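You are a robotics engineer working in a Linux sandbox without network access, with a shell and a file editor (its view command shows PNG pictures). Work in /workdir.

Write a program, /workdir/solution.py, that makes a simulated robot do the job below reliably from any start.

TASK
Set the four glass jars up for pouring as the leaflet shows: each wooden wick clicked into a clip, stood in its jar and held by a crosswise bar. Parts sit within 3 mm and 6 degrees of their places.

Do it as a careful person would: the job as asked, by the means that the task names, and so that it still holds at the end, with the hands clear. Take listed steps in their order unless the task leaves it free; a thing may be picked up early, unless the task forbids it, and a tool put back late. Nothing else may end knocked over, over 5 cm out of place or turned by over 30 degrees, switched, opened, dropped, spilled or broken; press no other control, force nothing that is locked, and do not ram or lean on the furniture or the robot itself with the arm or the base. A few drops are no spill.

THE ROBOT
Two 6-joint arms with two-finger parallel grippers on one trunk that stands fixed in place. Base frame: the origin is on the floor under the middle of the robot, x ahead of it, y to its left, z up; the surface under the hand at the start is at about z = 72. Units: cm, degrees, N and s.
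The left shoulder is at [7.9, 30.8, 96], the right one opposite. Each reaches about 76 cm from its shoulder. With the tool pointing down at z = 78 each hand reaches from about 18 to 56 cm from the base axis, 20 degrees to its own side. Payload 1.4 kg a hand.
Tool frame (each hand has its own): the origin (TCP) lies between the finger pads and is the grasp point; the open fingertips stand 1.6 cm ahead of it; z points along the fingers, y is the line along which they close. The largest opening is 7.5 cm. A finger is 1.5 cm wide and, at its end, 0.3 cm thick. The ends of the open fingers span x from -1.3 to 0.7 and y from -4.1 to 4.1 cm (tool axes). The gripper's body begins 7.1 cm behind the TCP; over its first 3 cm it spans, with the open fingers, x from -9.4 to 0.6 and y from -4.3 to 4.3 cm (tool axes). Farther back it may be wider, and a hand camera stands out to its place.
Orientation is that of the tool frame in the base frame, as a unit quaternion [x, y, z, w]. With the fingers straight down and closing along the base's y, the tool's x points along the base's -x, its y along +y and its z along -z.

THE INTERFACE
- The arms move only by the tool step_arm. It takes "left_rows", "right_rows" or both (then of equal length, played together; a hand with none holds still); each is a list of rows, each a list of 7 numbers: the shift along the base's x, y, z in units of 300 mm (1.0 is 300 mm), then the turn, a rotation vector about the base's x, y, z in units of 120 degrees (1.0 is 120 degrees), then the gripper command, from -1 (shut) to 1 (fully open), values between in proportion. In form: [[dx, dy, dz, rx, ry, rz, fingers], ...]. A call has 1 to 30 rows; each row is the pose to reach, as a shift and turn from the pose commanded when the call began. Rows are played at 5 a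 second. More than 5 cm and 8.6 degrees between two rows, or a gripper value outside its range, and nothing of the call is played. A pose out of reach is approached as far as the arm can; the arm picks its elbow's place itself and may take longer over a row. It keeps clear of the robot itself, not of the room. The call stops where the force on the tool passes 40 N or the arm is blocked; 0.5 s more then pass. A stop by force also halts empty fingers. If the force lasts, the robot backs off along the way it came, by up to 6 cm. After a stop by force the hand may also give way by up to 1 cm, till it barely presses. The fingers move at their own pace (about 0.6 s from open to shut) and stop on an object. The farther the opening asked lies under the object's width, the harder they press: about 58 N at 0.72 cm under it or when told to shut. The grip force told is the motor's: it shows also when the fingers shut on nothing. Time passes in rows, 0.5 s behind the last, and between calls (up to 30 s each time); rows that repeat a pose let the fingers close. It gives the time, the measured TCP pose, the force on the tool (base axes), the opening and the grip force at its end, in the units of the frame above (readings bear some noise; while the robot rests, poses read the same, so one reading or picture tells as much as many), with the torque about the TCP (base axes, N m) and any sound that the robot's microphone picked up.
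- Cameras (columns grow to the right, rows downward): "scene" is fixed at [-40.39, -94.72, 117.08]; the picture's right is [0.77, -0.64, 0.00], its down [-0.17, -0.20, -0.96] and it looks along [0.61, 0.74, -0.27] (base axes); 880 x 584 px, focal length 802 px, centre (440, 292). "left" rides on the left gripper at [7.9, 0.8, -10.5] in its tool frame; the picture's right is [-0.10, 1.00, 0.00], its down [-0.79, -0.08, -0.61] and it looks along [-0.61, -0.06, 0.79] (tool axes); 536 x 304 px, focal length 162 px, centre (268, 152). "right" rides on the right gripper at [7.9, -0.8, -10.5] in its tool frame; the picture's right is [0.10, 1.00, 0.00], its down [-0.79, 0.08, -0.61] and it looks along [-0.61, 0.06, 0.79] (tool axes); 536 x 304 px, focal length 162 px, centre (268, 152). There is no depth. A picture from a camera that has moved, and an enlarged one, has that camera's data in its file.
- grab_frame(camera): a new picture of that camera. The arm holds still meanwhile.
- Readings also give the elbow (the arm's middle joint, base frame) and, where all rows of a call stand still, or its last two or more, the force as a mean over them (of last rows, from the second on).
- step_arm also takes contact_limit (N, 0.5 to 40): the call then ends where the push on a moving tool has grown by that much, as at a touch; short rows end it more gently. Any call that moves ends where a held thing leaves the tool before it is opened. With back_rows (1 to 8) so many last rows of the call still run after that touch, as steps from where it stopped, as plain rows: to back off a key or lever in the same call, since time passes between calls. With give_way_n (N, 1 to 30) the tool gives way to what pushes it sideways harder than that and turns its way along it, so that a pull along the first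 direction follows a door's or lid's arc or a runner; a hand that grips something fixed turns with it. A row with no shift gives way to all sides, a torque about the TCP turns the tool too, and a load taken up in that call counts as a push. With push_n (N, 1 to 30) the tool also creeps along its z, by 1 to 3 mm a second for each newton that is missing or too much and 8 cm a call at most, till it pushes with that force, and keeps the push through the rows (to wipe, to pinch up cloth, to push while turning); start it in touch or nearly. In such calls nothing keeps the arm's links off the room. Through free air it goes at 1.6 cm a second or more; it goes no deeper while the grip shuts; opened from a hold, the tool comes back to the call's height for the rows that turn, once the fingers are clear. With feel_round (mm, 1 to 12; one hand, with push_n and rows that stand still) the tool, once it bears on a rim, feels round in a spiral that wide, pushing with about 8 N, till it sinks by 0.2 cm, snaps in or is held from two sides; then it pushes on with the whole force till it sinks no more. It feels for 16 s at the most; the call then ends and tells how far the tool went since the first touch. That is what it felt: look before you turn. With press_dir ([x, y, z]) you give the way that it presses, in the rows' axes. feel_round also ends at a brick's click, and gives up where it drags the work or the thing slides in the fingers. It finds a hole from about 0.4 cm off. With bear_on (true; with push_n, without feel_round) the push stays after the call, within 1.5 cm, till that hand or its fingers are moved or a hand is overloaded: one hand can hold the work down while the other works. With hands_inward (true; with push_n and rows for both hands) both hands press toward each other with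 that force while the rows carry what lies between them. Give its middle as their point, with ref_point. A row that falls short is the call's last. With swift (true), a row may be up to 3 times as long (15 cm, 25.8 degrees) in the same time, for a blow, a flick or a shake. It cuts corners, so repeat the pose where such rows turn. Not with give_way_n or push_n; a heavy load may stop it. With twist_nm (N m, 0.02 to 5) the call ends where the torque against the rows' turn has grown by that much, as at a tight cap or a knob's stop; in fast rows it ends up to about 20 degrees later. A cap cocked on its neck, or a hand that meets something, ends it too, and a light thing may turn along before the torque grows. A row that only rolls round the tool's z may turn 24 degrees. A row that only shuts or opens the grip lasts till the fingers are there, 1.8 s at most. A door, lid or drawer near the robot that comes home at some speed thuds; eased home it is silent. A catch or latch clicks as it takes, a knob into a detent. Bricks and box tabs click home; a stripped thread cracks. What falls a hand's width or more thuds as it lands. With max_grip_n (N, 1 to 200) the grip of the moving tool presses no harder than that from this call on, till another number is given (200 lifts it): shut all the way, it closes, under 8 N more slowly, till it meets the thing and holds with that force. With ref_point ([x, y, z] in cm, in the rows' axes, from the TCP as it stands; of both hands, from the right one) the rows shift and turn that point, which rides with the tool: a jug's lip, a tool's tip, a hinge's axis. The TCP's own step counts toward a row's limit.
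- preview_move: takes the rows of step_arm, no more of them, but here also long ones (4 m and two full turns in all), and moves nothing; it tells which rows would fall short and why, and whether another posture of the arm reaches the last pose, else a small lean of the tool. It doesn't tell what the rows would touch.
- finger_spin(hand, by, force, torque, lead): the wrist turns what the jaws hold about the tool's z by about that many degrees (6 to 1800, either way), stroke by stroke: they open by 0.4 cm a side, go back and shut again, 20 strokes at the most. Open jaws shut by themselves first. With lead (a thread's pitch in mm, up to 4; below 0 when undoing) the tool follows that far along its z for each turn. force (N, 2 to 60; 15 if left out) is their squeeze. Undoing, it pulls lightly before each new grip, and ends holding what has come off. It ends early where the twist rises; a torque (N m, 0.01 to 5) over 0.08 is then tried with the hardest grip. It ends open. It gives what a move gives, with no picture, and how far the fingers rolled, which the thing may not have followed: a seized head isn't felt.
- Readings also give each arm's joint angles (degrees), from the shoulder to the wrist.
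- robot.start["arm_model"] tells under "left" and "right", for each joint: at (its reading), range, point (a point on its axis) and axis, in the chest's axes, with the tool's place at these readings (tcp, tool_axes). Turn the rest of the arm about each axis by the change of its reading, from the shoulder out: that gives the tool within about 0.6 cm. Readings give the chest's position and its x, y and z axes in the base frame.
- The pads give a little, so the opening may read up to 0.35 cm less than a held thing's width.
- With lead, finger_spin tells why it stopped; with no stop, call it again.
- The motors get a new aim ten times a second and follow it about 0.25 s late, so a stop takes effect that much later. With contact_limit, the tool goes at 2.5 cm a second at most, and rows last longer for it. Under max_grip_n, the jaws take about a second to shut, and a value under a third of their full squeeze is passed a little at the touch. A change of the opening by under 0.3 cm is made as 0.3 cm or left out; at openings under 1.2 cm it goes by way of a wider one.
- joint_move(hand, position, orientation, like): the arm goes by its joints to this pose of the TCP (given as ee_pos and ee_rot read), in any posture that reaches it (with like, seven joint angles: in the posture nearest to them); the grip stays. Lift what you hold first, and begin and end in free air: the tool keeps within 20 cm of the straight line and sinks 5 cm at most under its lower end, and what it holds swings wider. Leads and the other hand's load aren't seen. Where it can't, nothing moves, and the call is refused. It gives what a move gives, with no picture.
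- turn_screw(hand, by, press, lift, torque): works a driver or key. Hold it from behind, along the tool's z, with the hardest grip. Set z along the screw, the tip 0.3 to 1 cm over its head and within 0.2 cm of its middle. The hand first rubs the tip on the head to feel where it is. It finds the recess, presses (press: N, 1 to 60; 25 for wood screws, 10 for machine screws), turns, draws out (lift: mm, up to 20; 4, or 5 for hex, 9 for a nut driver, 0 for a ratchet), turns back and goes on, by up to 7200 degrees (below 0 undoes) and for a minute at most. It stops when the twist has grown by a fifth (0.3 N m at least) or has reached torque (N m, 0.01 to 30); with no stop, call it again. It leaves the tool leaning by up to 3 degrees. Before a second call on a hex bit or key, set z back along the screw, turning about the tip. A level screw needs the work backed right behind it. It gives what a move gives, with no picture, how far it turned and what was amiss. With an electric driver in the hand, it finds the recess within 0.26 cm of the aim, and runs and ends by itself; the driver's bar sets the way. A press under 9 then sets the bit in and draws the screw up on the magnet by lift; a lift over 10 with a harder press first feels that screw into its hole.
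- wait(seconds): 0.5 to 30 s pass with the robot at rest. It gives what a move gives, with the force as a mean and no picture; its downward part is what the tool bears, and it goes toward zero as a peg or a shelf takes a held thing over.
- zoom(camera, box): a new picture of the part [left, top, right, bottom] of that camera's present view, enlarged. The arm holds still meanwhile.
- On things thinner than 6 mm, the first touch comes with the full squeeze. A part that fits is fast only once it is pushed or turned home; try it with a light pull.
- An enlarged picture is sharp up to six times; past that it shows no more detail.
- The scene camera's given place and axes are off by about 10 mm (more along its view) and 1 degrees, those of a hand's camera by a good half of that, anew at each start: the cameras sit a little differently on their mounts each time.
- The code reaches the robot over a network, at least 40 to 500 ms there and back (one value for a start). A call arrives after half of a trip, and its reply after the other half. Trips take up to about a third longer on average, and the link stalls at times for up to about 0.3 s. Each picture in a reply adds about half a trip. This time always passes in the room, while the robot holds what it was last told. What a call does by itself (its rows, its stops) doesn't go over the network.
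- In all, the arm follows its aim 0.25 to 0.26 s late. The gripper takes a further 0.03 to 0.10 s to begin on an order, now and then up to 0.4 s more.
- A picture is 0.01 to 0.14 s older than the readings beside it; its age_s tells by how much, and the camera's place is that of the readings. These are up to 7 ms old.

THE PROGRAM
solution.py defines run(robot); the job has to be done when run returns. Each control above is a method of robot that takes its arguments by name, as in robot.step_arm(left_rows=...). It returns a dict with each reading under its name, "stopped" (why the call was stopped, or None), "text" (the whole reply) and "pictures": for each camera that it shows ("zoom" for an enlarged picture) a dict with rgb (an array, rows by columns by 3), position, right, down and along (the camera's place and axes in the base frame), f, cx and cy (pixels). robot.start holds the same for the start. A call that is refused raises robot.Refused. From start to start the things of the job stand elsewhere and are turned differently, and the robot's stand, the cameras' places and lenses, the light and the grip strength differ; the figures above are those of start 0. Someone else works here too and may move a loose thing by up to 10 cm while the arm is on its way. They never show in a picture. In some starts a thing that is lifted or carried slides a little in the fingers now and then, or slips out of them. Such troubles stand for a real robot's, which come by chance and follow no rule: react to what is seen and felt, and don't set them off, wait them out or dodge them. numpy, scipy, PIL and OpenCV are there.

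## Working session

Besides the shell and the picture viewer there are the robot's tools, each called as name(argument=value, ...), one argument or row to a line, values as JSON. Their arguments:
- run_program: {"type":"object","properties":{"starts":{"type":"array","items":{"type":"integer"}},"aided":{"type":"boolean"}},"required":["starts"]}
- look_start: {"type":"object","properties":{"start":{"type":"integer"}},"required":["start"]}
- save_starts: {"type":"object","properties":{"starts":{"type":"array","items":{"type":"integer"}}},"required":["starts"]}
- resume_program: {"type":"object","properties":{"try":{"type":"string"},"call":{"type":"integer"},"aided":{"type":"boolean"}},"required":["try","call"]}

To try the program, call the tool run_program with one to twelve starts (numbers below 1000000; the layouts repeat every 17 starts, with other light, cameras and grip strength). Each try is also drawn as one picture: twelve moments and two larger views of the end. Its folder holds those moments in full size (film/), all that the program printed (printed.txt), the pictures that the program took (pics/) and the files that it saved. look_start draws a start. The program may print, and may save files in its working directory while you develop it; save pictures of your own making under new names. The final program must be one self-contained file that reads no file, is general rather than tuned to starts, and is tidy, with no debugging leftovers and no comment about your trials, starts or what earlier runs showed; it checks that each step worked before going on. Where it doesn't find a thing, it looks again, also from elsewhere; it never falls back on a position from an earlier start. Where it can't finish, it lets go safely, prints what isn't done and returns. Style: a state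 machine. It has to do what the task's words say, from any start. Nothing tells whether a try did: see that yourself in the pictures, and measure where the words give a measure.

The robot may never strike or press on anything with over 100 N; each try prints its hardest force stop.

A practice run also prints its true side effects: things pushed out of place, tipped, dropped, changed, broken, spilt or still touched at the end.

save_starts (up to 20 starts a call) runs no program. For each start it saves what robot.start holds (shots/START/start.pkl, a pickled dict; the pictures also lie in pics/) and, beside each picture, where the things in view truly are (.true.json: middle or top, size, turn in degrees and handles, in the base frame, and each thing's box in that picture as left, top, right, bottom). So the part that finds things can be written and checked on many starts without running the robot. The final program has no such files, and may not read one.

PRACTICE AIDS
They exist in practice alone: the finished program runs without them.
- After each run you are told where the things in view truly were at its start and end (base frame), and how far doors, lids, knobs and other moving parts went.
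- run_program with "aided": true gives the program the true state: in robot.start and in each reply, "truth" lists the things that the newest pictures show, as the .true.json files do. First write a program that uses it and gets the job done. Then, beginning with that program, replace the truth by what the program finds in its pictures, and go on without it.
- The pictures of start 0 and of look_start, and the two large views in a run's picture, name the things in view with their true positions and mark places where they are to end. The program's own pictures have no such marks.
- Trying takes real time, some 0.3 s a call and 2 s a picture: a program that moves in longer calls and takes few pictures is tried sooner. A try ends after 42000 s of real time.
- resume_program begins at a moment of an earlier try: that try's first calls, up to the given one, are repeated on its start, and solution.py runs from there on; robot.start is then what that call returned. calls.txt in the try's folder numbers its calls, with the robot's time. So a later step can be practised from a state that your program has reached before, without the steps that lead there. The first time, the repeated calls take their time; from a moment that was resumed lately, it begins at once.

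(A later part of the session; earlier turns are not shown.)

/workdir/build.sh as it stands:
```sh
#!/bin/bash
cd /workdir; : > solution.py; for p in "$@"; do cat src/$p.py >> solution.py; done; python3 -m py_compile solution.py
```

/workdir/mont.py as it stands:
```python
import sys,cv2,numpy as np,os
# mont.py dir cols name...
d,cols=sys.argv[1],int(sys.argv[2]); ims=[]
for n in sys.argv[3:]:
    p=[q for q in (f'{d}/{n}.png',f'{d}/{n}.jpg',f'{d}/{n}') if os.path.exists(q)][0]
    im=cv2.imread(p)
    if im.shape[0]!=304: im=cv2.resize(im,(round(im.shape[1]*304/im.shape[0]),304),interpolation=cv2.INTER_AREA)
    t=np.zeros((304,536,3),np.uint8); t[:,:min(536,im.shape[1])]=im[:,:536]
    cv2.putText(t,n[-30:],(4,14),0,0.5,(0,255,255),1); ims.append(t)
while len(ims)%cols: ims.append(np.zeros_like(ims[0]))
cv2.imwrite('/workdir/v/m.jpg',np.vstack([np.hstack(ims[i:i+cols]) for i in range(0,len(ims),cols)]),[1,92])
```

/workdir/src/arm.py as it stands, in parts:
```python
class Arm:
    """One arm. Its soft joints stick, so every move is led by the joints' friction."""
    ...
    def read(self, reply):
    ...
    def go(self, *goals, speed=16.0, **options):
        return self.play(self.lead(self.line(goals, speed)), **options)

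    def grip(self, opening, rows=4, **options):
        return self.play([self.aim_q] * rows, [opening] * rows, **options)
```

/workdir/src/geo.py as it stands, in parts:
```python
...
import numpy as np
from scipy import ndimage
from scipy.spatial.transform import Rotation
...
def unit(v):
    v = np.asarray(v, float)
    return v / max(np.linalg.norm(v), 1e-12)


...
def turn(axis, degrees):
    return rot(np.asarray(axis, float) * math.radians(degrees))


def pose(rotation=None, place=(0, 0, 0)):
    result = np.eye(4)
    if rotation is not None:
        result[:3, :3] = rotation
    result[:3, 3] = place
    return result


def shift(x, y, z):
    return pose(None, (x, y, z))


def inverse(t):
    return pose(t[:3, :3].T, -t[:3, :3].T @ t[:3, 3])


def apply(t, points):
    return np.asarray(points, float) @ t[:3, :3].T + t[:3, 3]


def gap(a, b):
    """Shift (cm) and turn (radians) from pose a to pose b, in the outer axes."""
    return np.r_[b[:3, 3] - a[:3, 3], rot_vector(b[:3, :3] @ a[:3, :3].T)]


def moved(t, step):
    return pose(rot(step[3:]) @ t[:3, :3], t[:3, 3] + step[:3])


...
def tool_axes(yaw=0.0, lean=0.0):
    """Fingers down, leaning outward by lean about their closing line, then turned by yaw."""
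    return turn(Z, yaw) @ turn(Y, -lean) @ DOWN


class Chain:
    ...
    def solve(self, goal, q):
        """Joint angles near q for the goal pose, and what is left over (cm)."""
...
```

View /workdir/v/m.jpg

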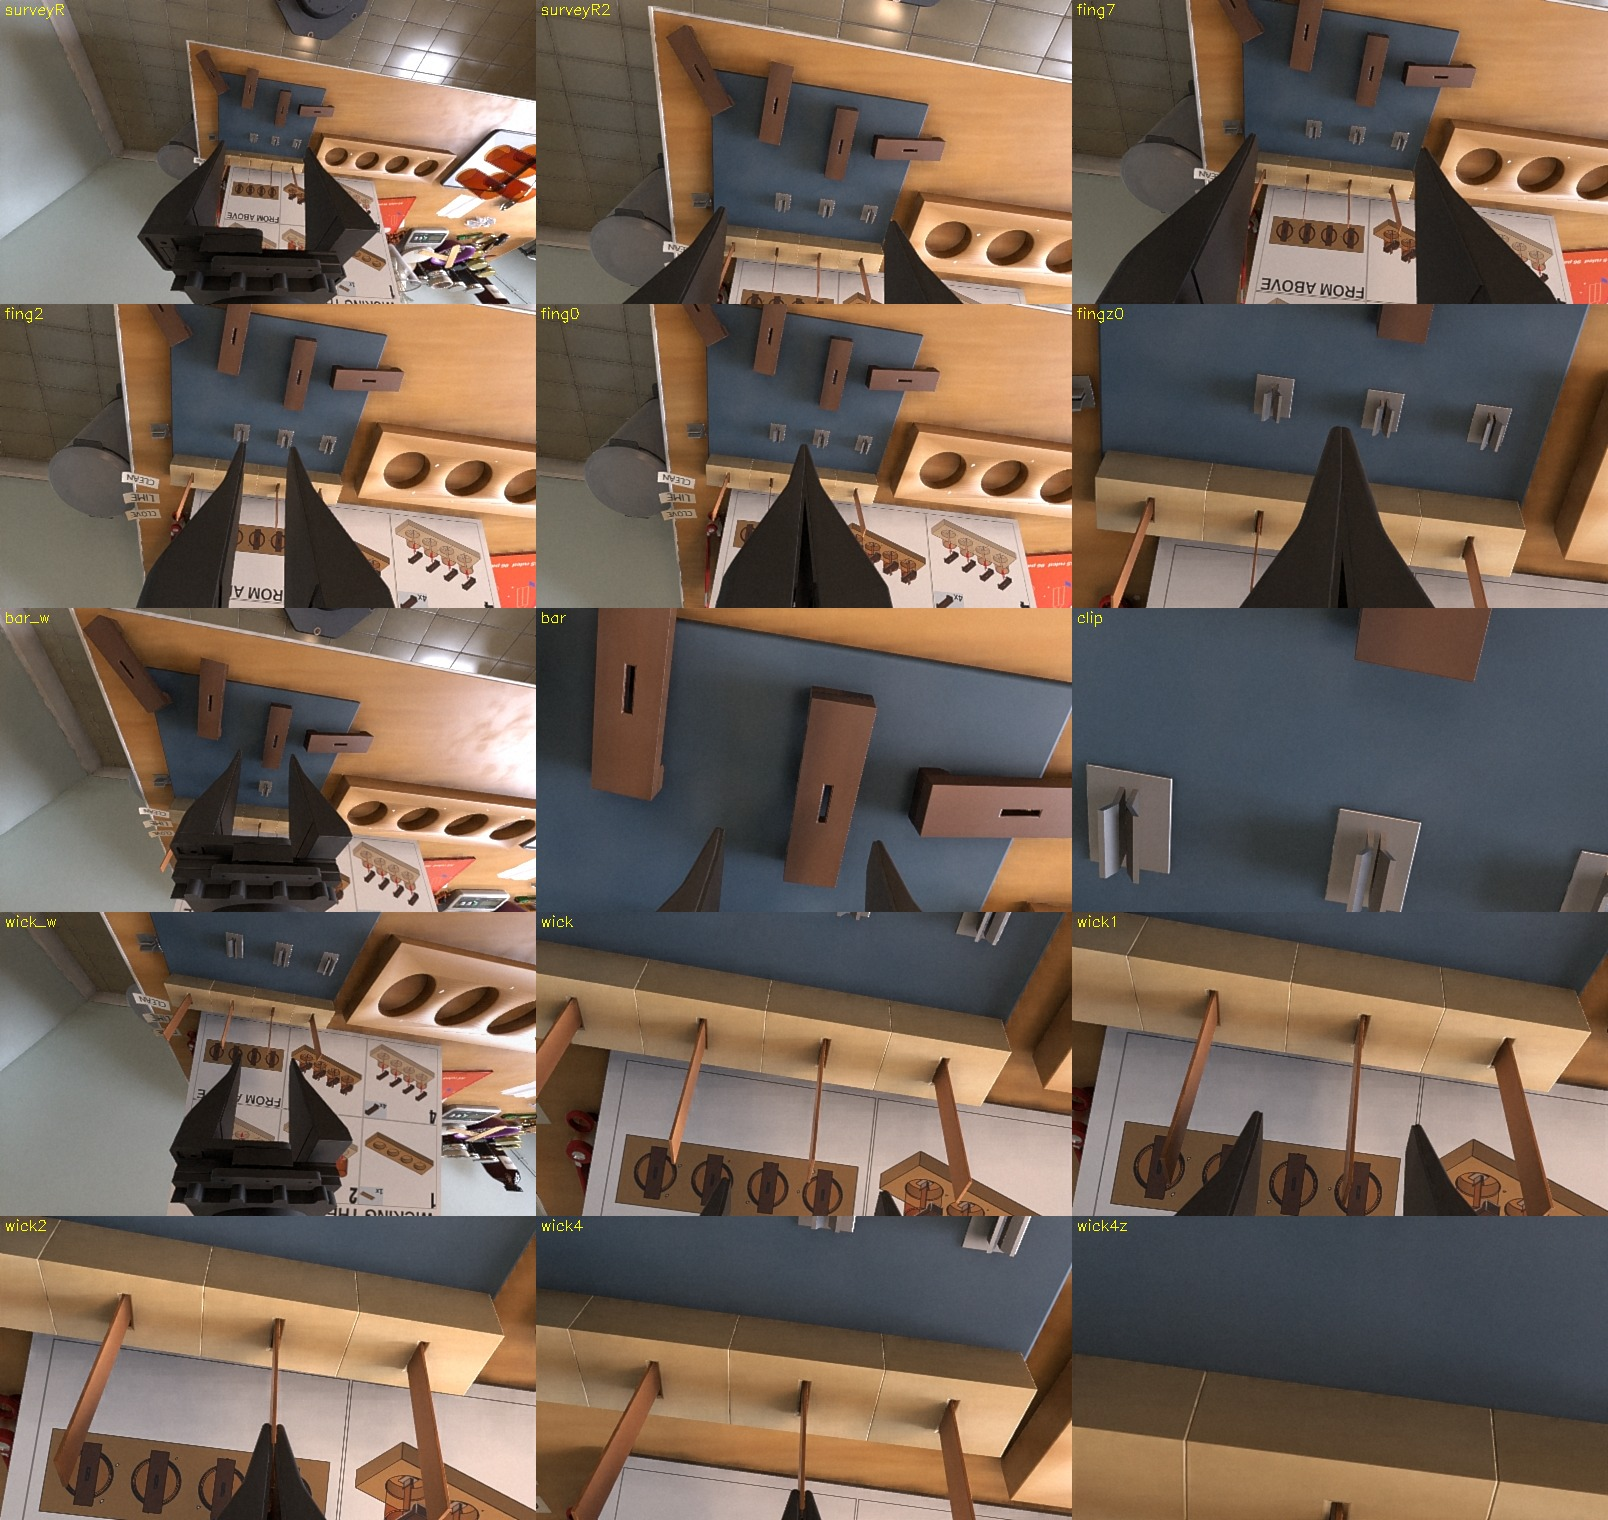

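```bash
cd /workdir; python3 mont.py runs/008_start7 3 wick1s wick2s wick4s wick3 surveyL surveyL2 jar_w jar jig0 jig1 jig3 jigz; python3 - <<'E'
import pickle,numpy as np
np.set_printoptions(precision=2,suppress=True)
d=pickle.load(open('/workdir/runs/008_start7/log.pkl','rb'))
for k in ('wick1','wick2','wick3','wick4'): print(k,d['log'][k]['tool'][:3,3],d['log'][k]['tool'][:3,2],np.degrees(d['log'][k]['q']))
print(d['mount'])
E
```

```text
wick1 [ 53.92 -16.88  82.11] [ 0.34  0.   -0.94] [15.72 48.36 72.23 40.39 95.1  14.71]
wick2 [ 53.95 -16.7   82.14] [ 0.34  0.01 -0.94] [15.74 48.33 72.24 40.23 94.66 15.13]
wick3 [ 53.68 -16.67  85.02] [ 0.31  0.01 -0.95] [15.74 47.79 66.2  48.62 94.37 15.19]
wick4 [ 47.98 -16.71  84.02] [ 0.32  0.   -0.95] [18.01 35.06 90.59 36.27 95.69 17.27]
{'right': array([[  0.1 ,  -0.79,  -0.61,   7.85],
       [  1.  ,   0.08,   0.06,  -0.69],
       [  0.  ,  -0.61,   0.79, -10.51],
       [  0.  ,   0.  ,   0.  ,   1.  ]]), 'left': array([[ -0.1 ,  -0.79,  -0.61,   7.97],
       [  1.  ,  -0.08,  -0.06,   0.75],
       [  0.  ,  -0.61,   0.79, -10.53],
       [  0.  ,   0.  ,   0.  ,   1.  ]])}
```

View /workdir/v/m.jpg

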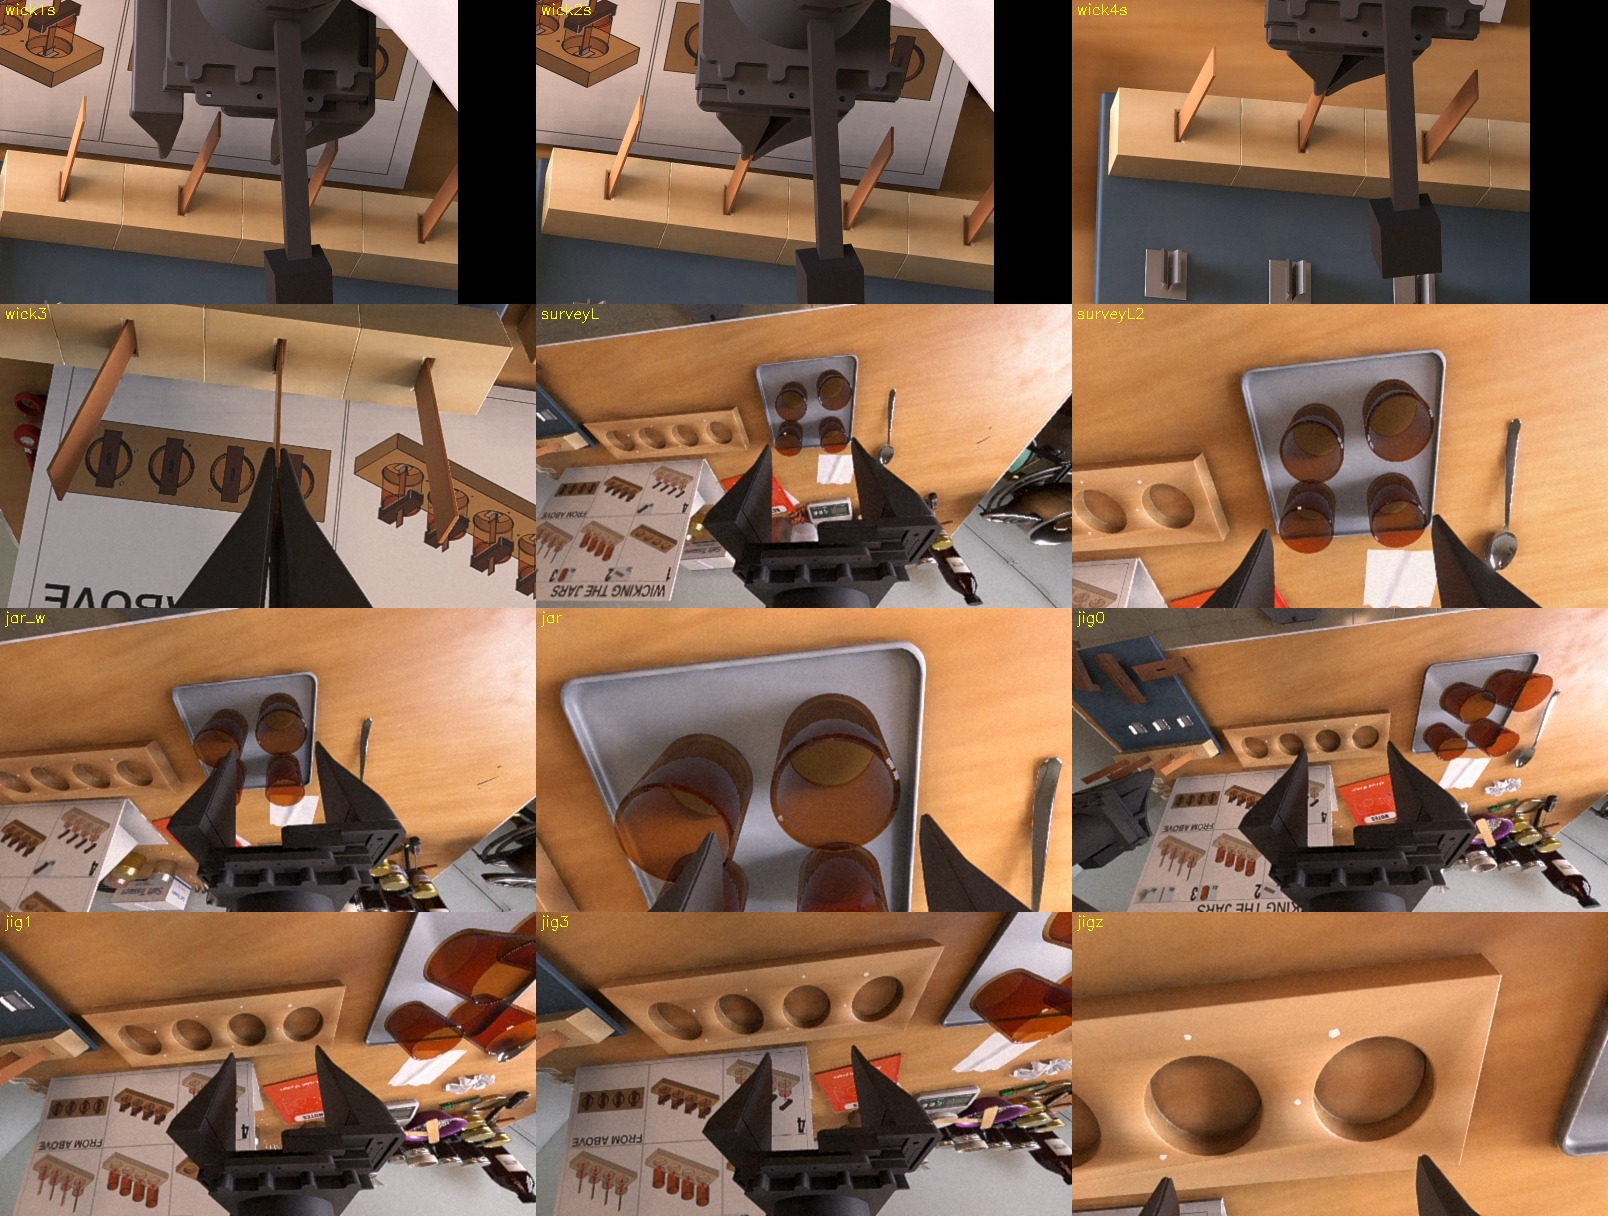

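```bash
cd /workdir
cat > src/view.py <<'E'


class View:
    """A picture with its camera, whose axes are right, down and along."""

    def __init__(self, picture, eye=None):
        self.rgb = np.asarray(picture["rgb"])
        axes = np.array([picture["right"], picture["down"], picture["along"]], float).T
        self.told = pose(Rotation.from_matrix(axes).as_matrix(), picture["position"])
        self.eye = self.told if eye is None else eye
        self.f, self.centre = picture["f"], np.array([picture["cx"], picture["cy"]], float) - 0.5
        self.size = np.array(self.rgb.shape[1::-1])
        self.tone = np.log(self.rgb.astype(np.float32) + 24)
        self.hidden = np.zeros(self.rgb.shape[:2], np.uint8)
        self.blurs = {}

    def project(self, points):
        local = (np.asarray(points, float) - self.eye[:3, 3]) @ self.eye[:3, :3]
        return local[..., :2] / np.maximum(local[..., 2:], 1e-3) * self.f + self.centre

    def rays(self, pixels):
        flat = (np.asarray(pixels, float) - self.centre) / self.f
        return np.concatenate([flat, np.ones(flat.shape[:-1] + (1,))], -1) @ self.eye[:3, :3].T

    def on_level(self, pixels, height):
        rays = self.rays(pixels)
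        return self.eye[:3, 3] + rays * (height - self.eye[2, 3]) / np.minimum(rays[..., 2:], -1e-3)

    def scale(self, point):
        """Pixels per centimetre at a point."""
        return self.f / max((np.asarray(point) - self.eye[:3, 3]) @ self.eye[:3, 2], 1.0)

    def shows(self, pixels, margin=3):
        inside = np.all((pixels >= margin) & (pixels <= self.size - 1 - margin), -1)
        at = np.clip(pixels, 0, self.size - 1).round().astype(int)
        return inside & (self.hidden[at[..., 1], at[..., 0]] == 0)

    def soft(self, blur):
        if blur not in self.blurs:
            self.blurs[blur] = cv2.GaussianBlur(self.tone, (0, 0), blur)
        return self.blurs[blur]


def sample(image, pixels):
    """The image's values at an array of pixels."""
    flat = np.asarray(pixels, np.float32).reshape(-1, 2)
    count = len(flat)
    flat = np.concatenate([flat, np.zeros((-count % 512, 2), np.float32)]).reshape(-1, 512, 2)
    values = cv2.remap(image, flat, None, cv2.INTER_LINEAR, borderMode=cv2.BORDER_REPLICATE)
    return values.reshape((-1,) + image.shape[2:])[:count].reshape(np.shape(pixels)[:-1] + image.shape[2:])
E
cat > src/shape.py <<'E'


class Shape:
    """Points along the edges of a thing, and the convex blocks that hide them."""

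    def __init__(self, step):
        self.step, self.blocks, self.corners = step, [], np.zeros((0, 3))
        self.points, self.tangents = np.zeros((0, 3)), np.zeros((0, 3))

    def add(self, points, tangents):
        self.points = np.vstack([self.points, points])
        self.tangents = np.vstack([self.tangents, np.broadcast_to(tangents, np.shape(points))])

    def edge(self, a, b, step=None):
        self.add(*segment(a, b, step or self.step))

    def loop(self, corners, step=None):
        for a, b in zip(corners, np.roll(corners, -1, 0)):
            self.edge(a, b, step)

    def block(self, corners):
        self.blocks.append(np.unique(ConvexHull(corners).equations.round(6), axis=0))
        self.corners = np.vstack([self.corners, corners])

    def clear(self, points, eye):
        """Which points no block hides from the eye."""
        seen = np.ones(len(points), bool)
        way = eye - points
        way /= np.linalg.norm(way, axis=1, keepdims=True)
        for planes in self.blocks:
            depth = points @ planes[:, :3].T + planes[:, 3] + 0.004
            slope = way @ planes[:, :3].T
            slope = np.where(np.abs(slope) < 1e-9, 1e-9, slope)
            cross = -depth / slope
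            enter = np.where(slope < 0, cross, 0).max(1)
            seen &= np.maximum(enter, 0) >= np.where(slope > 0, cross, 1e9).min(1)
        return seen

    def outline(self, eye):
        seen = self.clear(self.points, eye)
        return self.points[seen], self.tangents[seen]


def segment(a, b, step):
    a, b = np.asarray(a, float), np.asarray(b, float)
    count = max(1, round(np.linalg.norm(b - a) / step))
    return a + np.outer((np.arange(count) + 0.5) / count, b - a), np.tile(unit(b - a), (count, 1))


def circle(x, y, z, radius, count):
    angles = (np.arange(count) + 0.5) * 2 * np.pi / count
    c, s = np.cos(angles), np.sin(angles)
    return np.c_[x + radius * c, y + radius * s, np.full(count, z)], np.c_[-s, c, 0 * c]


def rectangle(x0, x1, y0, y1, z):
    return np.array([(x0, y0, z), (x1, y0, z), (x1, y1, z), (x0, y1, z)], float)


def cuboid(x0, x1, y0, y1, z0, z1):
    return np.vstack([rectangle(x0, x1, y0, y1, z0), rectangle(x0, x1, y0, y1, z1)])


def traces(view, shape, place):
    """The edge points that a view shows of a thing: own points, pixels and normals."""
    points, tangents = shape.outline(apply(inverse(place), view.eye[:3, 3]))
    pixels = view.project(apply(place, points))
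    along = view.project(apply(place, points + 0.01 * tangents)) - pixels
    length = np.linalg.norm(along, axis=1)
    keep = view.shows(pixels) & (length > 0.002 * view.scale(place[:3, 3]))
    along = along[keep] / length[keep, None]
    return points[keep], pixels[keep], np.c_[-along[:, 1], along[:, 0]]


def edges_near(view, pixels, normals, reach, blur):
    """For each pixel the steps in colour along its normal: offsets and strengths."""
    offsets = np.arange(-math.ceil(reach) - 2, math.ceil(reach) + 2.5, 0.5)
    along = np.c_[normals[:, 1], -normals[:, 0]]
    spots = pixels[:, None] + offsets[None, :, None] * normals[:, None]
    profile = sum(sample(view.soft(blur), spots + k * along[:, None]) for k in (-2, -1, 0, 1, 2)) / 5
    slope = np.linalg.norm(profile[:, 2:] - profile[:, :-2], axis=2) * view.shows(spots[:, 1:-1], 1)
    left, middle, right = slope[:, :-2], slope[:, 1:-1], slope[:, 2:]
    peak = (middle > left) & (middle >= right) & (left > 0) & (right > 0)
    fine = 0.25 * (left - right) / np.minimum(left - 2 * middle + right, -1e-9)
    strength = np.where(peak, middle * blur, 0)
    best = np.argsort(-strength, 1)[:, :4]
    return np.take_along_axis(offsets[2:-2] + fine * peak, best, 1), np.take_along_axis(strength, best, 1)


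class Fit:
    """A thing's pose as fitted to pictures, the share of its edges that were seen, and its scatter."""

    def __init__(self, place, score=0.0, count=0, scatter=None):
        self.place, self.score, self.count, self.scatter = place, score, count, scatter


def track(views, shape, guess, spread, reaches=(8, 4, 2), start=None):
    """Fit a shape's edges to the views. spread: how far guess may be off (3 cm, 3 degrees; outer axes)."""
    prior = np.diag(1 / (np.asarray(spread, float) * np.r_[1, 1, 1, np.radians([1, 1, 1])]) ** 2)
    place = guess if start is None else start
    for reach in reaches:
        found = []
        for view in views:
            points, pixels, normals = traces(view, shape, place)
            if len(points):
                offsets, strengths = edges_near(view, pixels, normals, reach, 0.8 if reach < 6 else 1.2)
                found.append((view, points, pixels, normals, offsets, strengths / (strengths + 0.03)))
        if sum(len(f[1]) for f in found) < 8:
            return Fit(place)
        for width in np.geomspace(reach * 0.6, max(reach * 0.25, 0.6), 5):
            matrix, vector, votes = prior.copy(), prior @ gap(place, guess), []
            for view, points, pixels, normals, offsets, strengths in found:
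                world = apply(place, points)
                misses = offsets - np.sum((view.project(world) - pixels) * normals, 1)[:, None]
                weights = strengths ** 2 * np.exp(-0.5 * (misses / width) ** 2)
                best = weights.argmax(1)[:, None]
                miss, weight = (np.take_along_axis(a, best, 1)[:, 0] for a in (misses, weights))
                local = (world - view.eye[:3, 3]) @ view.eye[:3, :3]
                pull = np.c_[normals, -np.sum(normals * local[:, :2], 1) / local[:, 2]] * view.f / local[:, 2:]
                pull = pull @ view.eye[:3, :3].T
                rows = np.c_[pull, np.cross(world - place[:3, 3], pull)]
                trust = weight / (1.5 + width) ** 2
                matrix += rows.T @ (rows * trust[:, None])
                vector += rows.T @ (trust * miss)
                votes.append(np.max(strengths * np.exp(-0.5 * (misses / 0.9) ** 2), 1))
            place = moved(place, np.linalg.solve(matrix, vector))
    votes = np.concatenate(votes)
    return Fit(place, votes.mean(), len(votes), np.linalg.inv(matrix))
E
sed -i 's/^from scipy import ndimage/from scipy import ndimage\nfrom scipy.spatial import ConvexHull/' src/geo.py
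cat > dev.py <<'E'
import pickle,json,glob,os,sys
def load(*parts):
    for p in parts: exec(compile(open(f'/workdir/src/{p}.py').read(),p,'exec'),globals())
load('geo','arm','view','shape')
np.set_printoptions(precision=2,suppress=True,linewidth=200)
def pic(path):
    p=json.load(open(path+'.json')); p['rgb']=cv2.imread(path+'.png')[:,:,::-1].copy(); return p
def draw(view,shape,place,im=None,k=2,col=(0,255,0)):
    if im is None: im=cv2.resize(view.rgb[:,:,::-1],None,fx=k,fy=k,interpolation=cv2.INTER_CUBIC)
    _,px,_=traces(view,shape,place)
    for u in px: cv2.circle(im,tuple(int(round(x*16)) for x in (u+.5)*k-.5),14,col,-1,cv2.LINE_AA,4)
    return im
def tile(ims,cols,name='m'):
    h=max(i.shape[0] for i in ims);w=max(i.shape[1] for i in ims)
    ims=[np.pad(i,((0,h-i.shape[0]),(0,w-i.shape[1]),(0,0))) for i in ims]
    while len(ims)%cols: ims.append(np.zeros_like(ims[0]))
    cv2.imwrite(f'/workdir/v/{name}.jpg',np.vstack([np.hstack(ims[i:i+cols]) for i in range(0,len(ims),cols)]),[1,92])
def deg(g): return np.r_[g[:3],np.degrees(g[3:])]
def shapefit(make,p0,items,spread=(2,2,2,5,5,5),rounds=5,reach=3,sp=None):
    """items: list of [views,place]; joint fit of shape parameters and places"""
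    from scipy.optimize import least_squares
    p=np.array(p0,float)
    for it in range(rounds):
        sh=make(p); obs=[]
        for i,(views,pl) in enumerate(items):
            pl=items[i][1]=track(views,sh,pl,spread,(reach,2)).place
            for v in views:
                pts,px,n=traces(v,sh,pl)
                idx=np.array([np.abs(sh.points-q).sum(1).argmin() for q in pts])
                off,st=edges_near(v,px,n,reach,0.8)
                w=(st/(st+.03))**2*np.exp(-.5*(off/(reach*.5))**2); b=w.argmax(1); a=np.arange(len(b))
                obs.append((i,v,idx,px+n*off[a,b][:,None],n,np.sqrt(w[a,b])))
        def res(x):
            s=make(x[:len(p)]).points
            if len(s)!=len(sh.points): raise Exception('count')
            return np.concatenate([np.sum((v.project(apply(moved(items[i][1],x[len(p)+6*i:][:6]),s[idx]))-u)*n,1)*w for i,v,idx,u,n,w in obs]+[(x[:len(p)]-p0)*(sp if sp is not None else 3)]+[x[len(p):]*.5])
        o=least_squares(res,np.r_[p,np.zeros(6*len(items))],loss='soft_l1',f_scale=.4,max_nfev=8)
        p=o.x[:len(p)]
        for i in range(len(items)): items[i][1]=moved(items[i][1],o.x[len(p)+6*i:][:6])
    print('rms',np.std(o.fun).round(2),'p',np.round(p,3).tolist())
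    return p
E
cat > f_jig.py <<'E'
from dev import *
class Jig(Shape):
    def __init__(s,p):
        super().__init__(1.0); pitch,r,depth,r2=p; s.p=p
        s.loop(rectangle(-17.2,17.2,-5,5,2.8)); s.loop(rectangle(-17.2,17.2,-5,5,0)); s.block(cuboid(-17.2,17.2,-5,5,0,2.8))
        for k in (-1.5,-.5,.5,1.5): s.add(*circle(k*pitch,0,2.8,r,40))
        s.n=len(s.points)
        for k in (-1.5,-.5,.5,1.5): s.add(*circle(k*pitch,0,2.8-depth,r2,30))
    def outline(s,eye):
        seen=s.clear(s.points,eye); P=s.points[s.n:]; up=P+(eye-P)*((2.8-P[:,2:])/(eye[2]-P[:,2:]))
        up[:,0]-=np.repeat([-1.5,-.5,.5,1.5],30)*s.p[0]
        seen[s.n:]=np.hypot(up[:,0],up[:,1])<s.p[1]-.1
        return s.points[seen],s.tangents[seen]
if __name__=='__main__':
    v=View(pic('runs/003_start7/pics/008_zoom'))
    T=pose(turn(Z,-90),(49.4,11.1,72))
    sh=Jig([7.9,2.9,1.8,2.9])
    best=max((track([v],sh,T,(2,2,2,2,2,2),(20,10,5,2),start=shift(a,b,0)@T) for a in (-2,0,2) for b in (-2,0,2)),key=lambda f:f.score)
    print(best.score,deg(gap(T,best.place)))
    it=[[[v],best.place]]
    p=shapefit(Jig,[7.9,2.9,1.8,2.9],it,reach=8); p=shapefit(Jig,p,it,reach=3)
    print(deg(gap(T,it[0][1])))
    tile([draw(v,Jig(p),it[0][1],k=2)[200:1000]],1)
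E
python3 f_jig.py
```

```text
0.32909700438017575 [ 0.02  1.03  1.02  0.34  0.36 -1.79]
rms 0.65 p [8.211, 2.863, 1.501, 2.743]
rms 0.41 p [8.206, 2.862, 1.467, 2.733]
[ 1.02  0.88 -0.08  0.65 -0.37  0.33]
```

View /workdir/v/m.jpg

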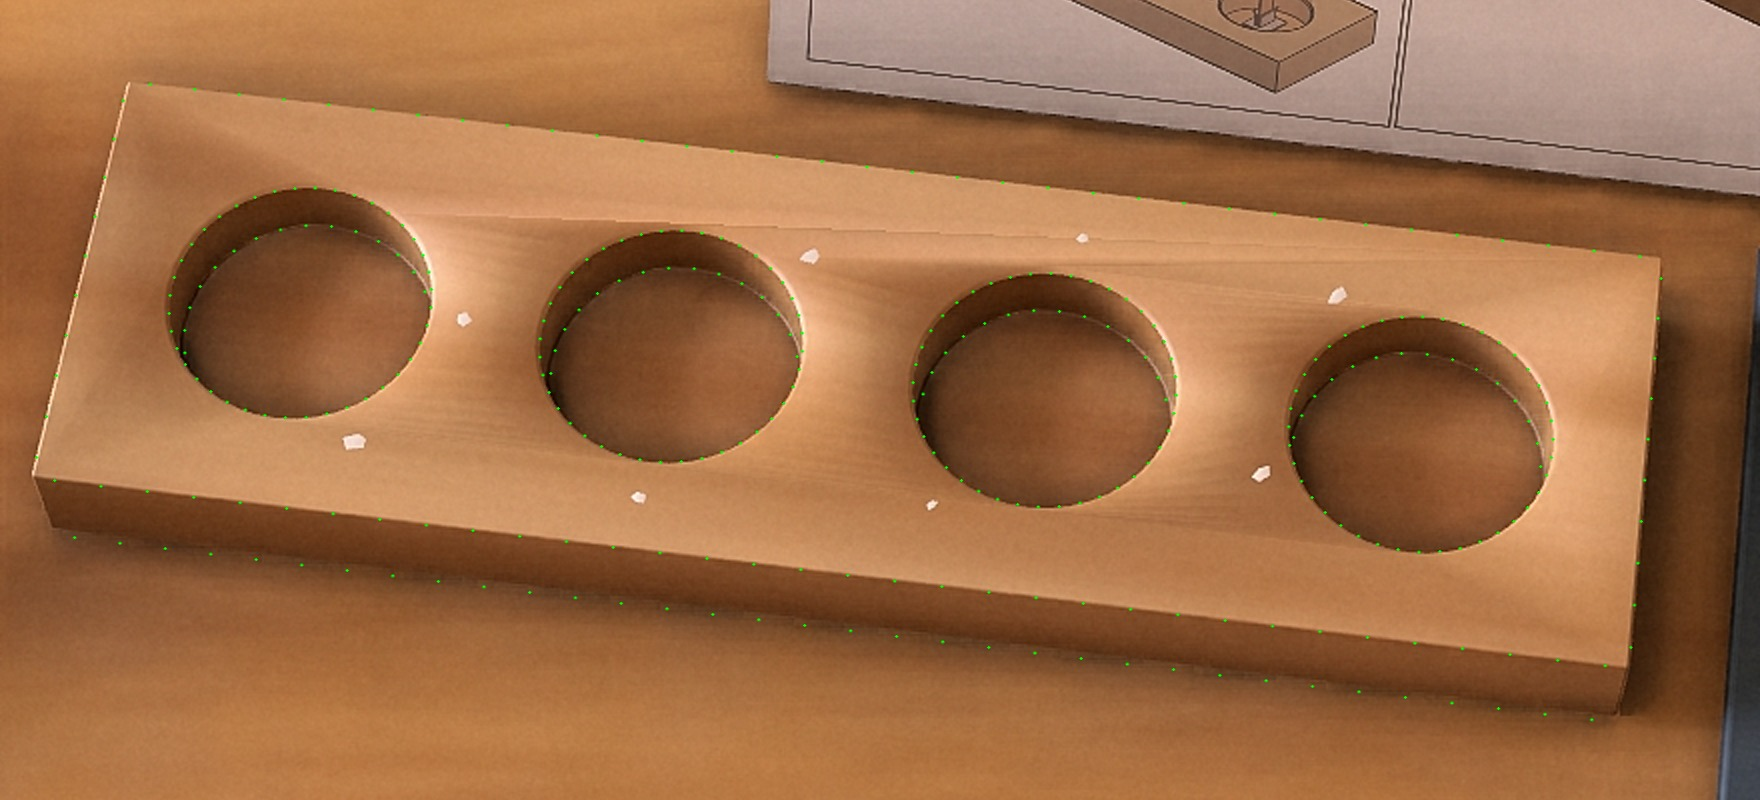

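```bash
cd /workdir; cat > f_jig2.py <<'E'
from dev import *
class Jig(Shape):
    def __init__(s,p):
        super().__init__(1.0); pitch,r,depth,r2,zb,zc=p; s.p=p
        s.loop(rectangle(-17.2,17.2,-5,5,2.8)); s.loop(rectangle(-17.2,17.2,-5,5,zb)); s.block(cuboid(-17.2,17.2,-5,5,zb,min(zc,2.8)))
        for k in (-1.5,-.5,.5,1.5): s.add(*circle(k*pitch,0,zc,r,40))
        s.n=len(s.points)
        for k in (-1.5,-.5,.5,1.5): s.add(*circle(k*pitch,0,2.8-depth,r2,30))
    def outline(s,eye):
        seen=s.clear(s.points,eye); P=s.points[s.n:]; up=P+(eye-P)*((2.8-P[:,2:])/(eye[2]-P[:,2:]))
        up[:,0]-=np.repeat([-1.5,-.5,.5,1.5],30)*s.p[0]
        seen[s.n:]=np.hypot(up[:,0],up[:,1])<s.p[1]-.1
        return s.points[seen],s.tangents[seen]
d=pickle.load(open('runs/008_start7/log.pkl','rb'));L=d['log']
T=pose(turn(Z,-90),(49.4,11.1,72))
p=[8.2,2.87,1.5,2.75,0.4,2.8]; sh=Jig(p); it=[];names=[]
last=T
for n in ['jig%d'%i for i in range(16)]+['jigz']:
    v=View(L[n]['pic'],L[n]['tool']@d['mount']['left'])
    c=L[n]['tool']
    starts=[c@pose(turn(X,a)@turn(Y,b)@turn(Z,g))@inverse(c)@T for a in (-3,0,3) for b in (-3,0,3) for g in (-3,0,3)]+[last]
    best=max((track([v],sh,T,(2,2,2,4,4,4),(8,4,2),start=s) for s in starts),key=lambda f:f.score)
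    it.append([[v],best.place]);names.append(n); last=best.place
it.append([[View(pic('runs/003_start7/pics/008_zoom'))],moved(T,np.r_[1.02,.88,-.08,np.radians([.65,-.37,.33])])])
p=shapefit(Jig,p,it,reach=3,rounds=3); sh=Jig(p)
for n,(v,pl) in zip(names,it):
    c=L[n]['tool']; true=T@inverse(pl)@c
    print(n,np.degrees(L[n]['q']).round(0),'base',deg(gap(c,true)),'tool',deg(gap(np.eye(4),inverse(c)@true)))
tile([draw(it[i][0][0],sh,it[i][1],k=1.5) for i in (0,3,5,16)],2)
E
python3 f_jig2.py
```

```text
rms 0.27 p [8.199, 2.835, 1.735, 2.784, 0.309, 2.695]
jig0 [16. 30. 75. 75. 90. 15.] base [-0.54 -0.49  0.66  1.12  1.37  0.11] tool [ 0.54 -0.5  -0.65 -1.11  1.37 -0.12]
jig1 [15. 37. 83. 50. 92. 14.] base [-0.76 -0.42  0.32  0.72  1.59 -0.22] tool [ 0.7  -0.42 -0.44 -0.67  1.59  0.32]
jig2 [ 9. 39. 86. 42. 92.  9.] base [-0.81 -0.49  0.18  0.41  1.65 -0.11] tool [ 0.74 -0.49 -0.37 -0.37  1.65  0.22]
jig3 [19. 43. 78. 45. 94. 18.] base [-0.78 -0.21  0.12  0.89  1.62 -0.19] tool [ 0.72 -0.21 -0.31 -0.81  1.62  0.4 ]
jig4 [ 30.  41.  78.  39. 101.  27.] base [-0.8  -0.06 -0.22  1.34  1.41 -0.23] tool [ 0.82 -0.06 -0.12 -1.12  1.43  0.74]
jig5 [14. 37. 84. 52. 97. 43.] base [-0.39 -0.57  0.24  1.01  1.37 -0.16] tool [ 0.57 -0.3  -0.34 -1.51  0.69  0.42]
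jig6 [ 16.  37.  83.  50.  88. -14.] base [-0.87  0.24  0.3   0.68  1.94  0.11] tool [ 0.81 -0.22 -0.44  0.34  2.02 -0.17]
jig7 [15. 37. 84. 50. 92. 14.] base [-0.76 -0.42  0.3   0.75  1.7  -0.26] tool [ 0.7  -0.43 -0.41 -0.68  1.71  0.37]
jig8 [16. 38. 82. 51. 92. 15.] base [-0.71 -0.24  0.29  0.76  1.61  0.03] tool [ 0.65 -0.24 -0.41 -0.75  1.62  0.09]
jig9 [15. 38. 84. 50. 92. 14.] base [-0.73 -0.34  0.29  0.76  1.65 -0.08] tool [ 0.67 -0.34 -0.4  -0.73  1.65  0.2 ]
jig10 [13. 37. 84. 49. 92. 13.] base [-0.76 -0.41  0.28  0.7   1.74 -0.12] tool [ 0.7  -0.41 -0.4  -0.67  1.74  0.23]
jig11 [15. 37. 84. 50. 92. 14.] base [-0.71 -0.27  0.33  0.77  1.62 -0.04] tool [ 0.64 -0.27 -0.44 -0.75  1.62  0.16]
jig12 [14. 39. 80. 51. 92. 14.] base [-0.73 -0.4   0.31  0.7   1.58 -0.12] tool [ 0.67 -0.4  -0.43 -0.66  1.58  0.23]
jig13 [15. 37. 83. 50. 92. 15.] base [-0.71 -0.27  0.29  0.72  1.68 -0.01] tool [ 0.66 -0.27 -0.4  -0.72  1.67  0.13]
jig14 [15. 35. 87. 48. 92. 15.] base [-0.71 -0.21  0.31  0.77  1.62  0.08] tool [ 0.65 -0.21 -0.42 -0.78  1.62  0.05]
jig15 [15. 37. 84. 50. 92. 14.] base [-0.71 -0.27  0.29  0.74  1.61 -0.04] tool [ 0.65 -0.28 -0.41 -0.73  1.61  0.16]
jigz [15. 37. 84. 50. 92. 14.] base [-0.7  -0.24  0.28  0.72  1.67 -0.05] tool [ 0.64 -0.24 -0.4  -0.7   1.67  0.17]
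```

View /workdir/v/m.jpg

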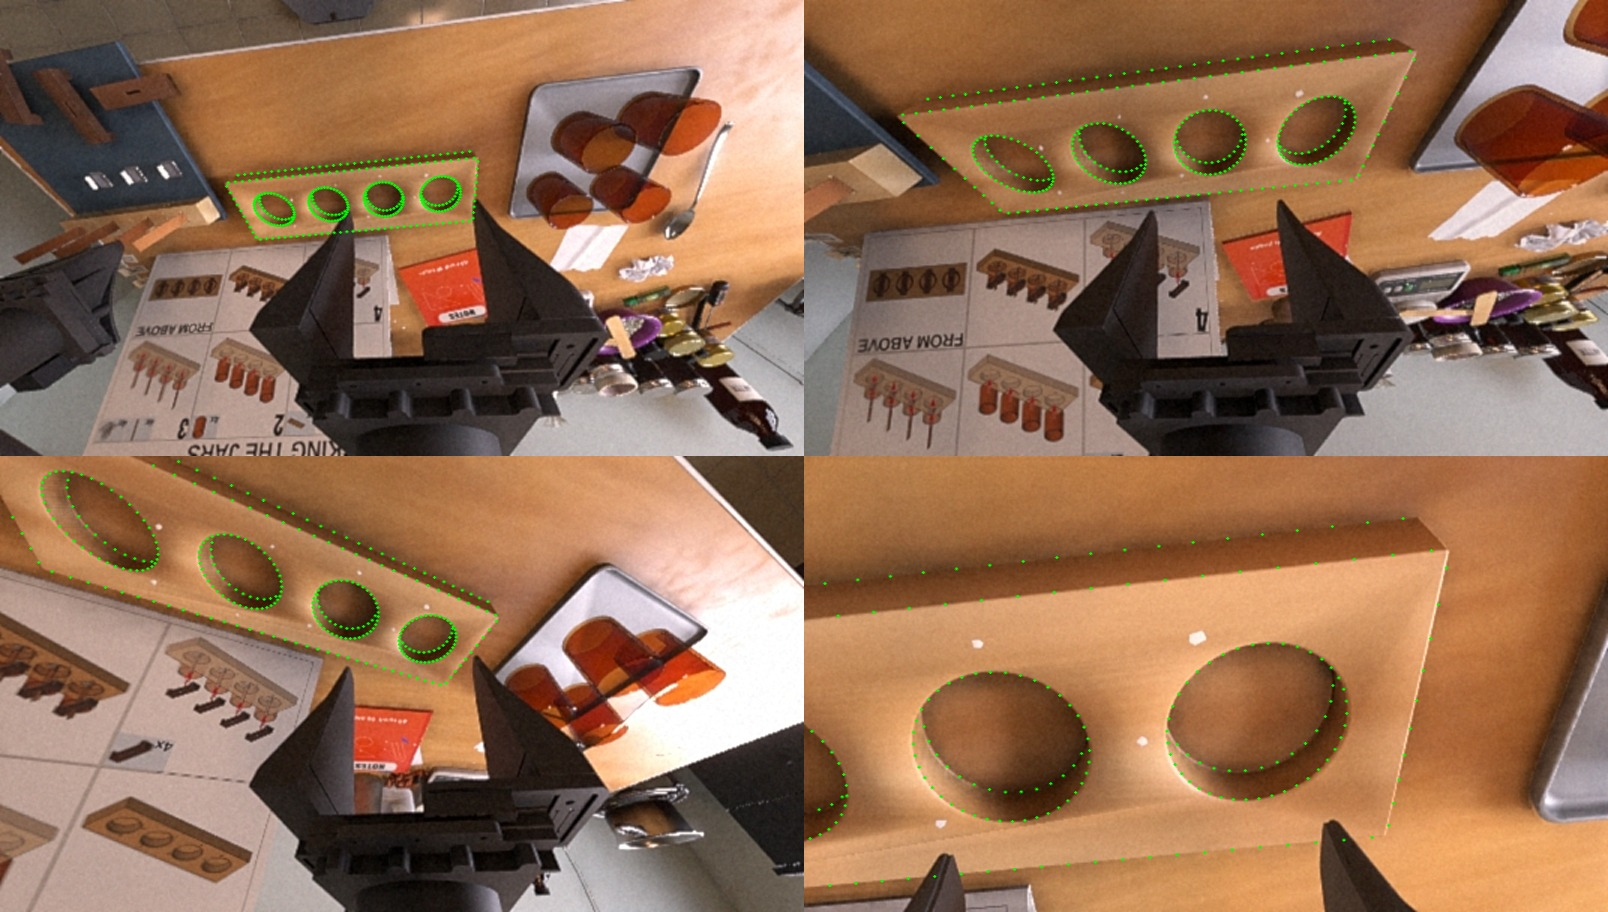

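```bash
cd /workdir
cat > src/t_snap.py <<'E'

import pickle
class Rig:
    def __init__(s,robot):
        s.robot=robot; s.th=robot.start['truth']; s.R=Arm(robot,'right'); s.L=Arm(robot,'left'); s.LOG={}
        s.mount={a.side:inverse(a.tool)@View(robot.start['pictures'][a.side]).told for a in (s.R,s.L)}
    def get(s,n): return [t for t in s.th if t['name']==n]
    def at(s,n,i): return np.array(s.get(n)[i]['centre'])
    def snap(s,a,name,point=None,zoom=1,cam=None):
        robot=s.robot; cam=cam or a.side
        if point is None: p=robot.grab_frame(camera=cam)['pictures'][cam]
        else:
            v=View(robot.start['pictures'][cam],None if cam=='scene' else a.tool@s.mount[cam])
            u=v.project(point); h=v.size/zoom/2
            u=np.clip(u,h,v.size-h)
            p=robot.zoom(camera=cam,box=[float(x) for x in np.r_[u-h,u+h]])['pictures']['zoom']
        s.LOG[name]=dict(pic=p,tool=a.tool,q=a.q,width=a.width,side=a.side,other=(s.L if a is s.R else s.R).tool)
        cv2.imwrite(name+'.png',p['rgb'][:,:,::-1])
    def done(s):
        pickle.dump(dict(log=s.LOG,truth=s.th,mount=s.mount,start={k:s.robot.start[k] for k in ('arm_model','chest axes','chest position')}),open('log.pkl','wb'))
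E
cat > src/t_pics2.py <<'E'
def run(robot):
    g=Rig(robot);R,L,snap=g.R,g.L,g.snap
    L.go(pose(tool_axes(50,0),(34,62,93)))
    for w in (7.5,5.5,3.5,1.5,0):
        L.grip(w,6); snap(L,'Lf%d'%w); snap(L,'Lg%d'%w,apply(L.tool,(0,0,-1.5)),2.2)
        for k,sg in (('a',-1),('b',1)): snap(L,'Lt%s%d'%(k,w),apply(L.tool,(0,sg*w/2,.3)),5)
    L.grip(7.5)
    jar=g.at('glass jar',0)
    for i,(p,y) in enumerate([((0,0,9),0),((0,0,7),40),((3,-3,12),-20)]):
        L.go(pose(tool_axes(y,0),jar+p)); snap(L,'jarw%d'%i); snap(L,'jar%d'%i,jar+[0,0,1],2.8)
    L.go(pose(tool_axes(0,0),(36,30,95)))
    R.grip(5)
    bar=g.at('centring bar',3)
    for i,(p,y) in enumerate([((0,0,7),-75),((0,0,7),75),((0,3,7),85),((0,-3,7),-85)]):
        R.go(pose(tool_axes(y,15),bar+p)); snap(R,'side%d'%i,bar,3.5)
    bar=g.at('centring bar',2)
    for i,(p,y) in enumerate([((0,0,6),0),((0,0,6),-60),((0,0,6),70)]):
        R.go(pose(tool_axes(y,10),bar+p)); snap(R,'barw%d'%i); snap(R,'bar%d'%i,bar,3.2)
    clip=g.at('wick clip',1)
    for i,(p,y) in enumerate([((1,0,5),-8),((1,0,5),30),((0,0,5),80),((1,0,5),-50)]):
        R.go(pose(tool_axes(y,15),clip+p)); snap(R,'clipw%d'%i); snap(R,'clip%d'%i,clip,6)
    wick=g.at('wooden wick',1)
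    for i,(p,y) in enumerate([((-6,0,10),0),((-6,-3,10),30),((-6,3,10),-30),((-2,0,7),0)]):
        R.go(pose(tool_axes(y,25),wick+p)); snap(R,'rackw%d'%i); snap(R,'rack%d'%i,wick+[0,-2,0],2.2); snap(R,'slot%d'%i,wick+[0,0,-1],6)
    R.go(pose(tool_axes(0,0),(38,-20,95)))
    R.go(pose(tool_axes(0,0),(38,-12,92)))
    L.go(pose(tool_axes(-90,35),(38,2,93)))
    snap(L,'sidew'); snap(L,'sidef',R.tool[:3,3]+[0,0,3],2.5)
    g.done()
E
./build.sh geo arm view t_snap t_pics2
```

```text
(no output)
```

run_program(
  starts=[1],
  aided=true,
)

```text
start 1: the program ran to its end; ended at 120 s after 90 calls; force stops 0; side effects: none; picture: runs/009_start1/film.png
truly, at the start (base frame, cm): pouring jig middle [48.8, 9.6, 73.4], turned -88.0 degrees; glass jar middle [46.9, 43.6, 75.8], turned -90.0 degrees; wick clip middle [52.6, -15.4, 73.4], turned -56.0 degrees; centring bar middle [40.7, -14.3, 73.2], turned 105.0 degrees; glass jar middle [46.9, 34.4, 75.8], turned -90.0 degrees; wick clip middle [48.6, -22.3, 73.4], turned -8.0 degrees; centring bar middle [39.6, -21.8, 73.2], turned -13.0 degrees; glass jar middle [54.6, 35.1, 75.8], turned -157.0 degrees; wick clip middle [53.9, -26.1, 73.4], turned -73.0 degrees; centring bar middle [44.7, -27.2, 73.6], turned 0.0 degrees; glass jar middle [56.1, 43.6, 75.8], turned -90.0 degrees; wick clip middle [58.7, -37.3, 72.6], turned -147.0 degrees; centring bar middle [42.3, -37.4, 73.1], turned 177.0 degrees; wooden wick middle [59.0, -16.3, 77.5], turned 0.0 degrees; wooden wick middle [59.0, -21.9, 77.5], turned 0.0 degrees; wooden wick middle [59.0, -27.1, 77.5], turned 0.0 degrees
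truly, at the end (base frame, cm): pouring jig middle [48.8, 9.6, 73.4], turned -88.0 degrees; glass jar middle [46.9, 43.6, 75.8], turned -90.0 degrees; wick clip middle [52.6, -15.4, 73.4], turned -56.0 degrees; centring bar middle [40.7, -14.3, 73.2], turned 105.0 degrees; glass jar middle [46.9, 34.4, 75.8], turned -90.0 degrees; wick clip middle [48.6, -22.3, 73.4], turned -8.0 degrees; centring bar middle [39.6, -21.8, 73.2], turned -13.0 degrees; glass jar middle [54.6, 35.1, 75.8], turned -157.0 degrees; wick clip middle [53.9, -26.1, 73.4], turned -73.0 degrees; centring bar middle [44.7, -27.2, 73.6], turned 0.0 degrees; glass jar middle [56.1, 43.6, 75.8], turned -90.0 degrees; wick clip middle [58.7, -37.3, 72.6], turned -147.0 degrees; centring bar middle [42.3, -37.4, 73.1], turned 177.0 degrees; wooden wick middle [59.0, -16.3, 77.5], turned 0.0 degrees; wooden wick middle [59.0, -21.9, 77.5], turned 0.0 degrees; wooden wick middle [59.0, -27.1, 77.5], turned 0.0 degrees
```

```bash
cd /workdir; python3 mont.py runs/009_start1 3 Lg7 Lta7 Ltb7 Lg1 Lta0 sidef side0 side1 bar2 clip0 clip1 clip2 rack1 slot1 jar0
```

```text
(no output)
```

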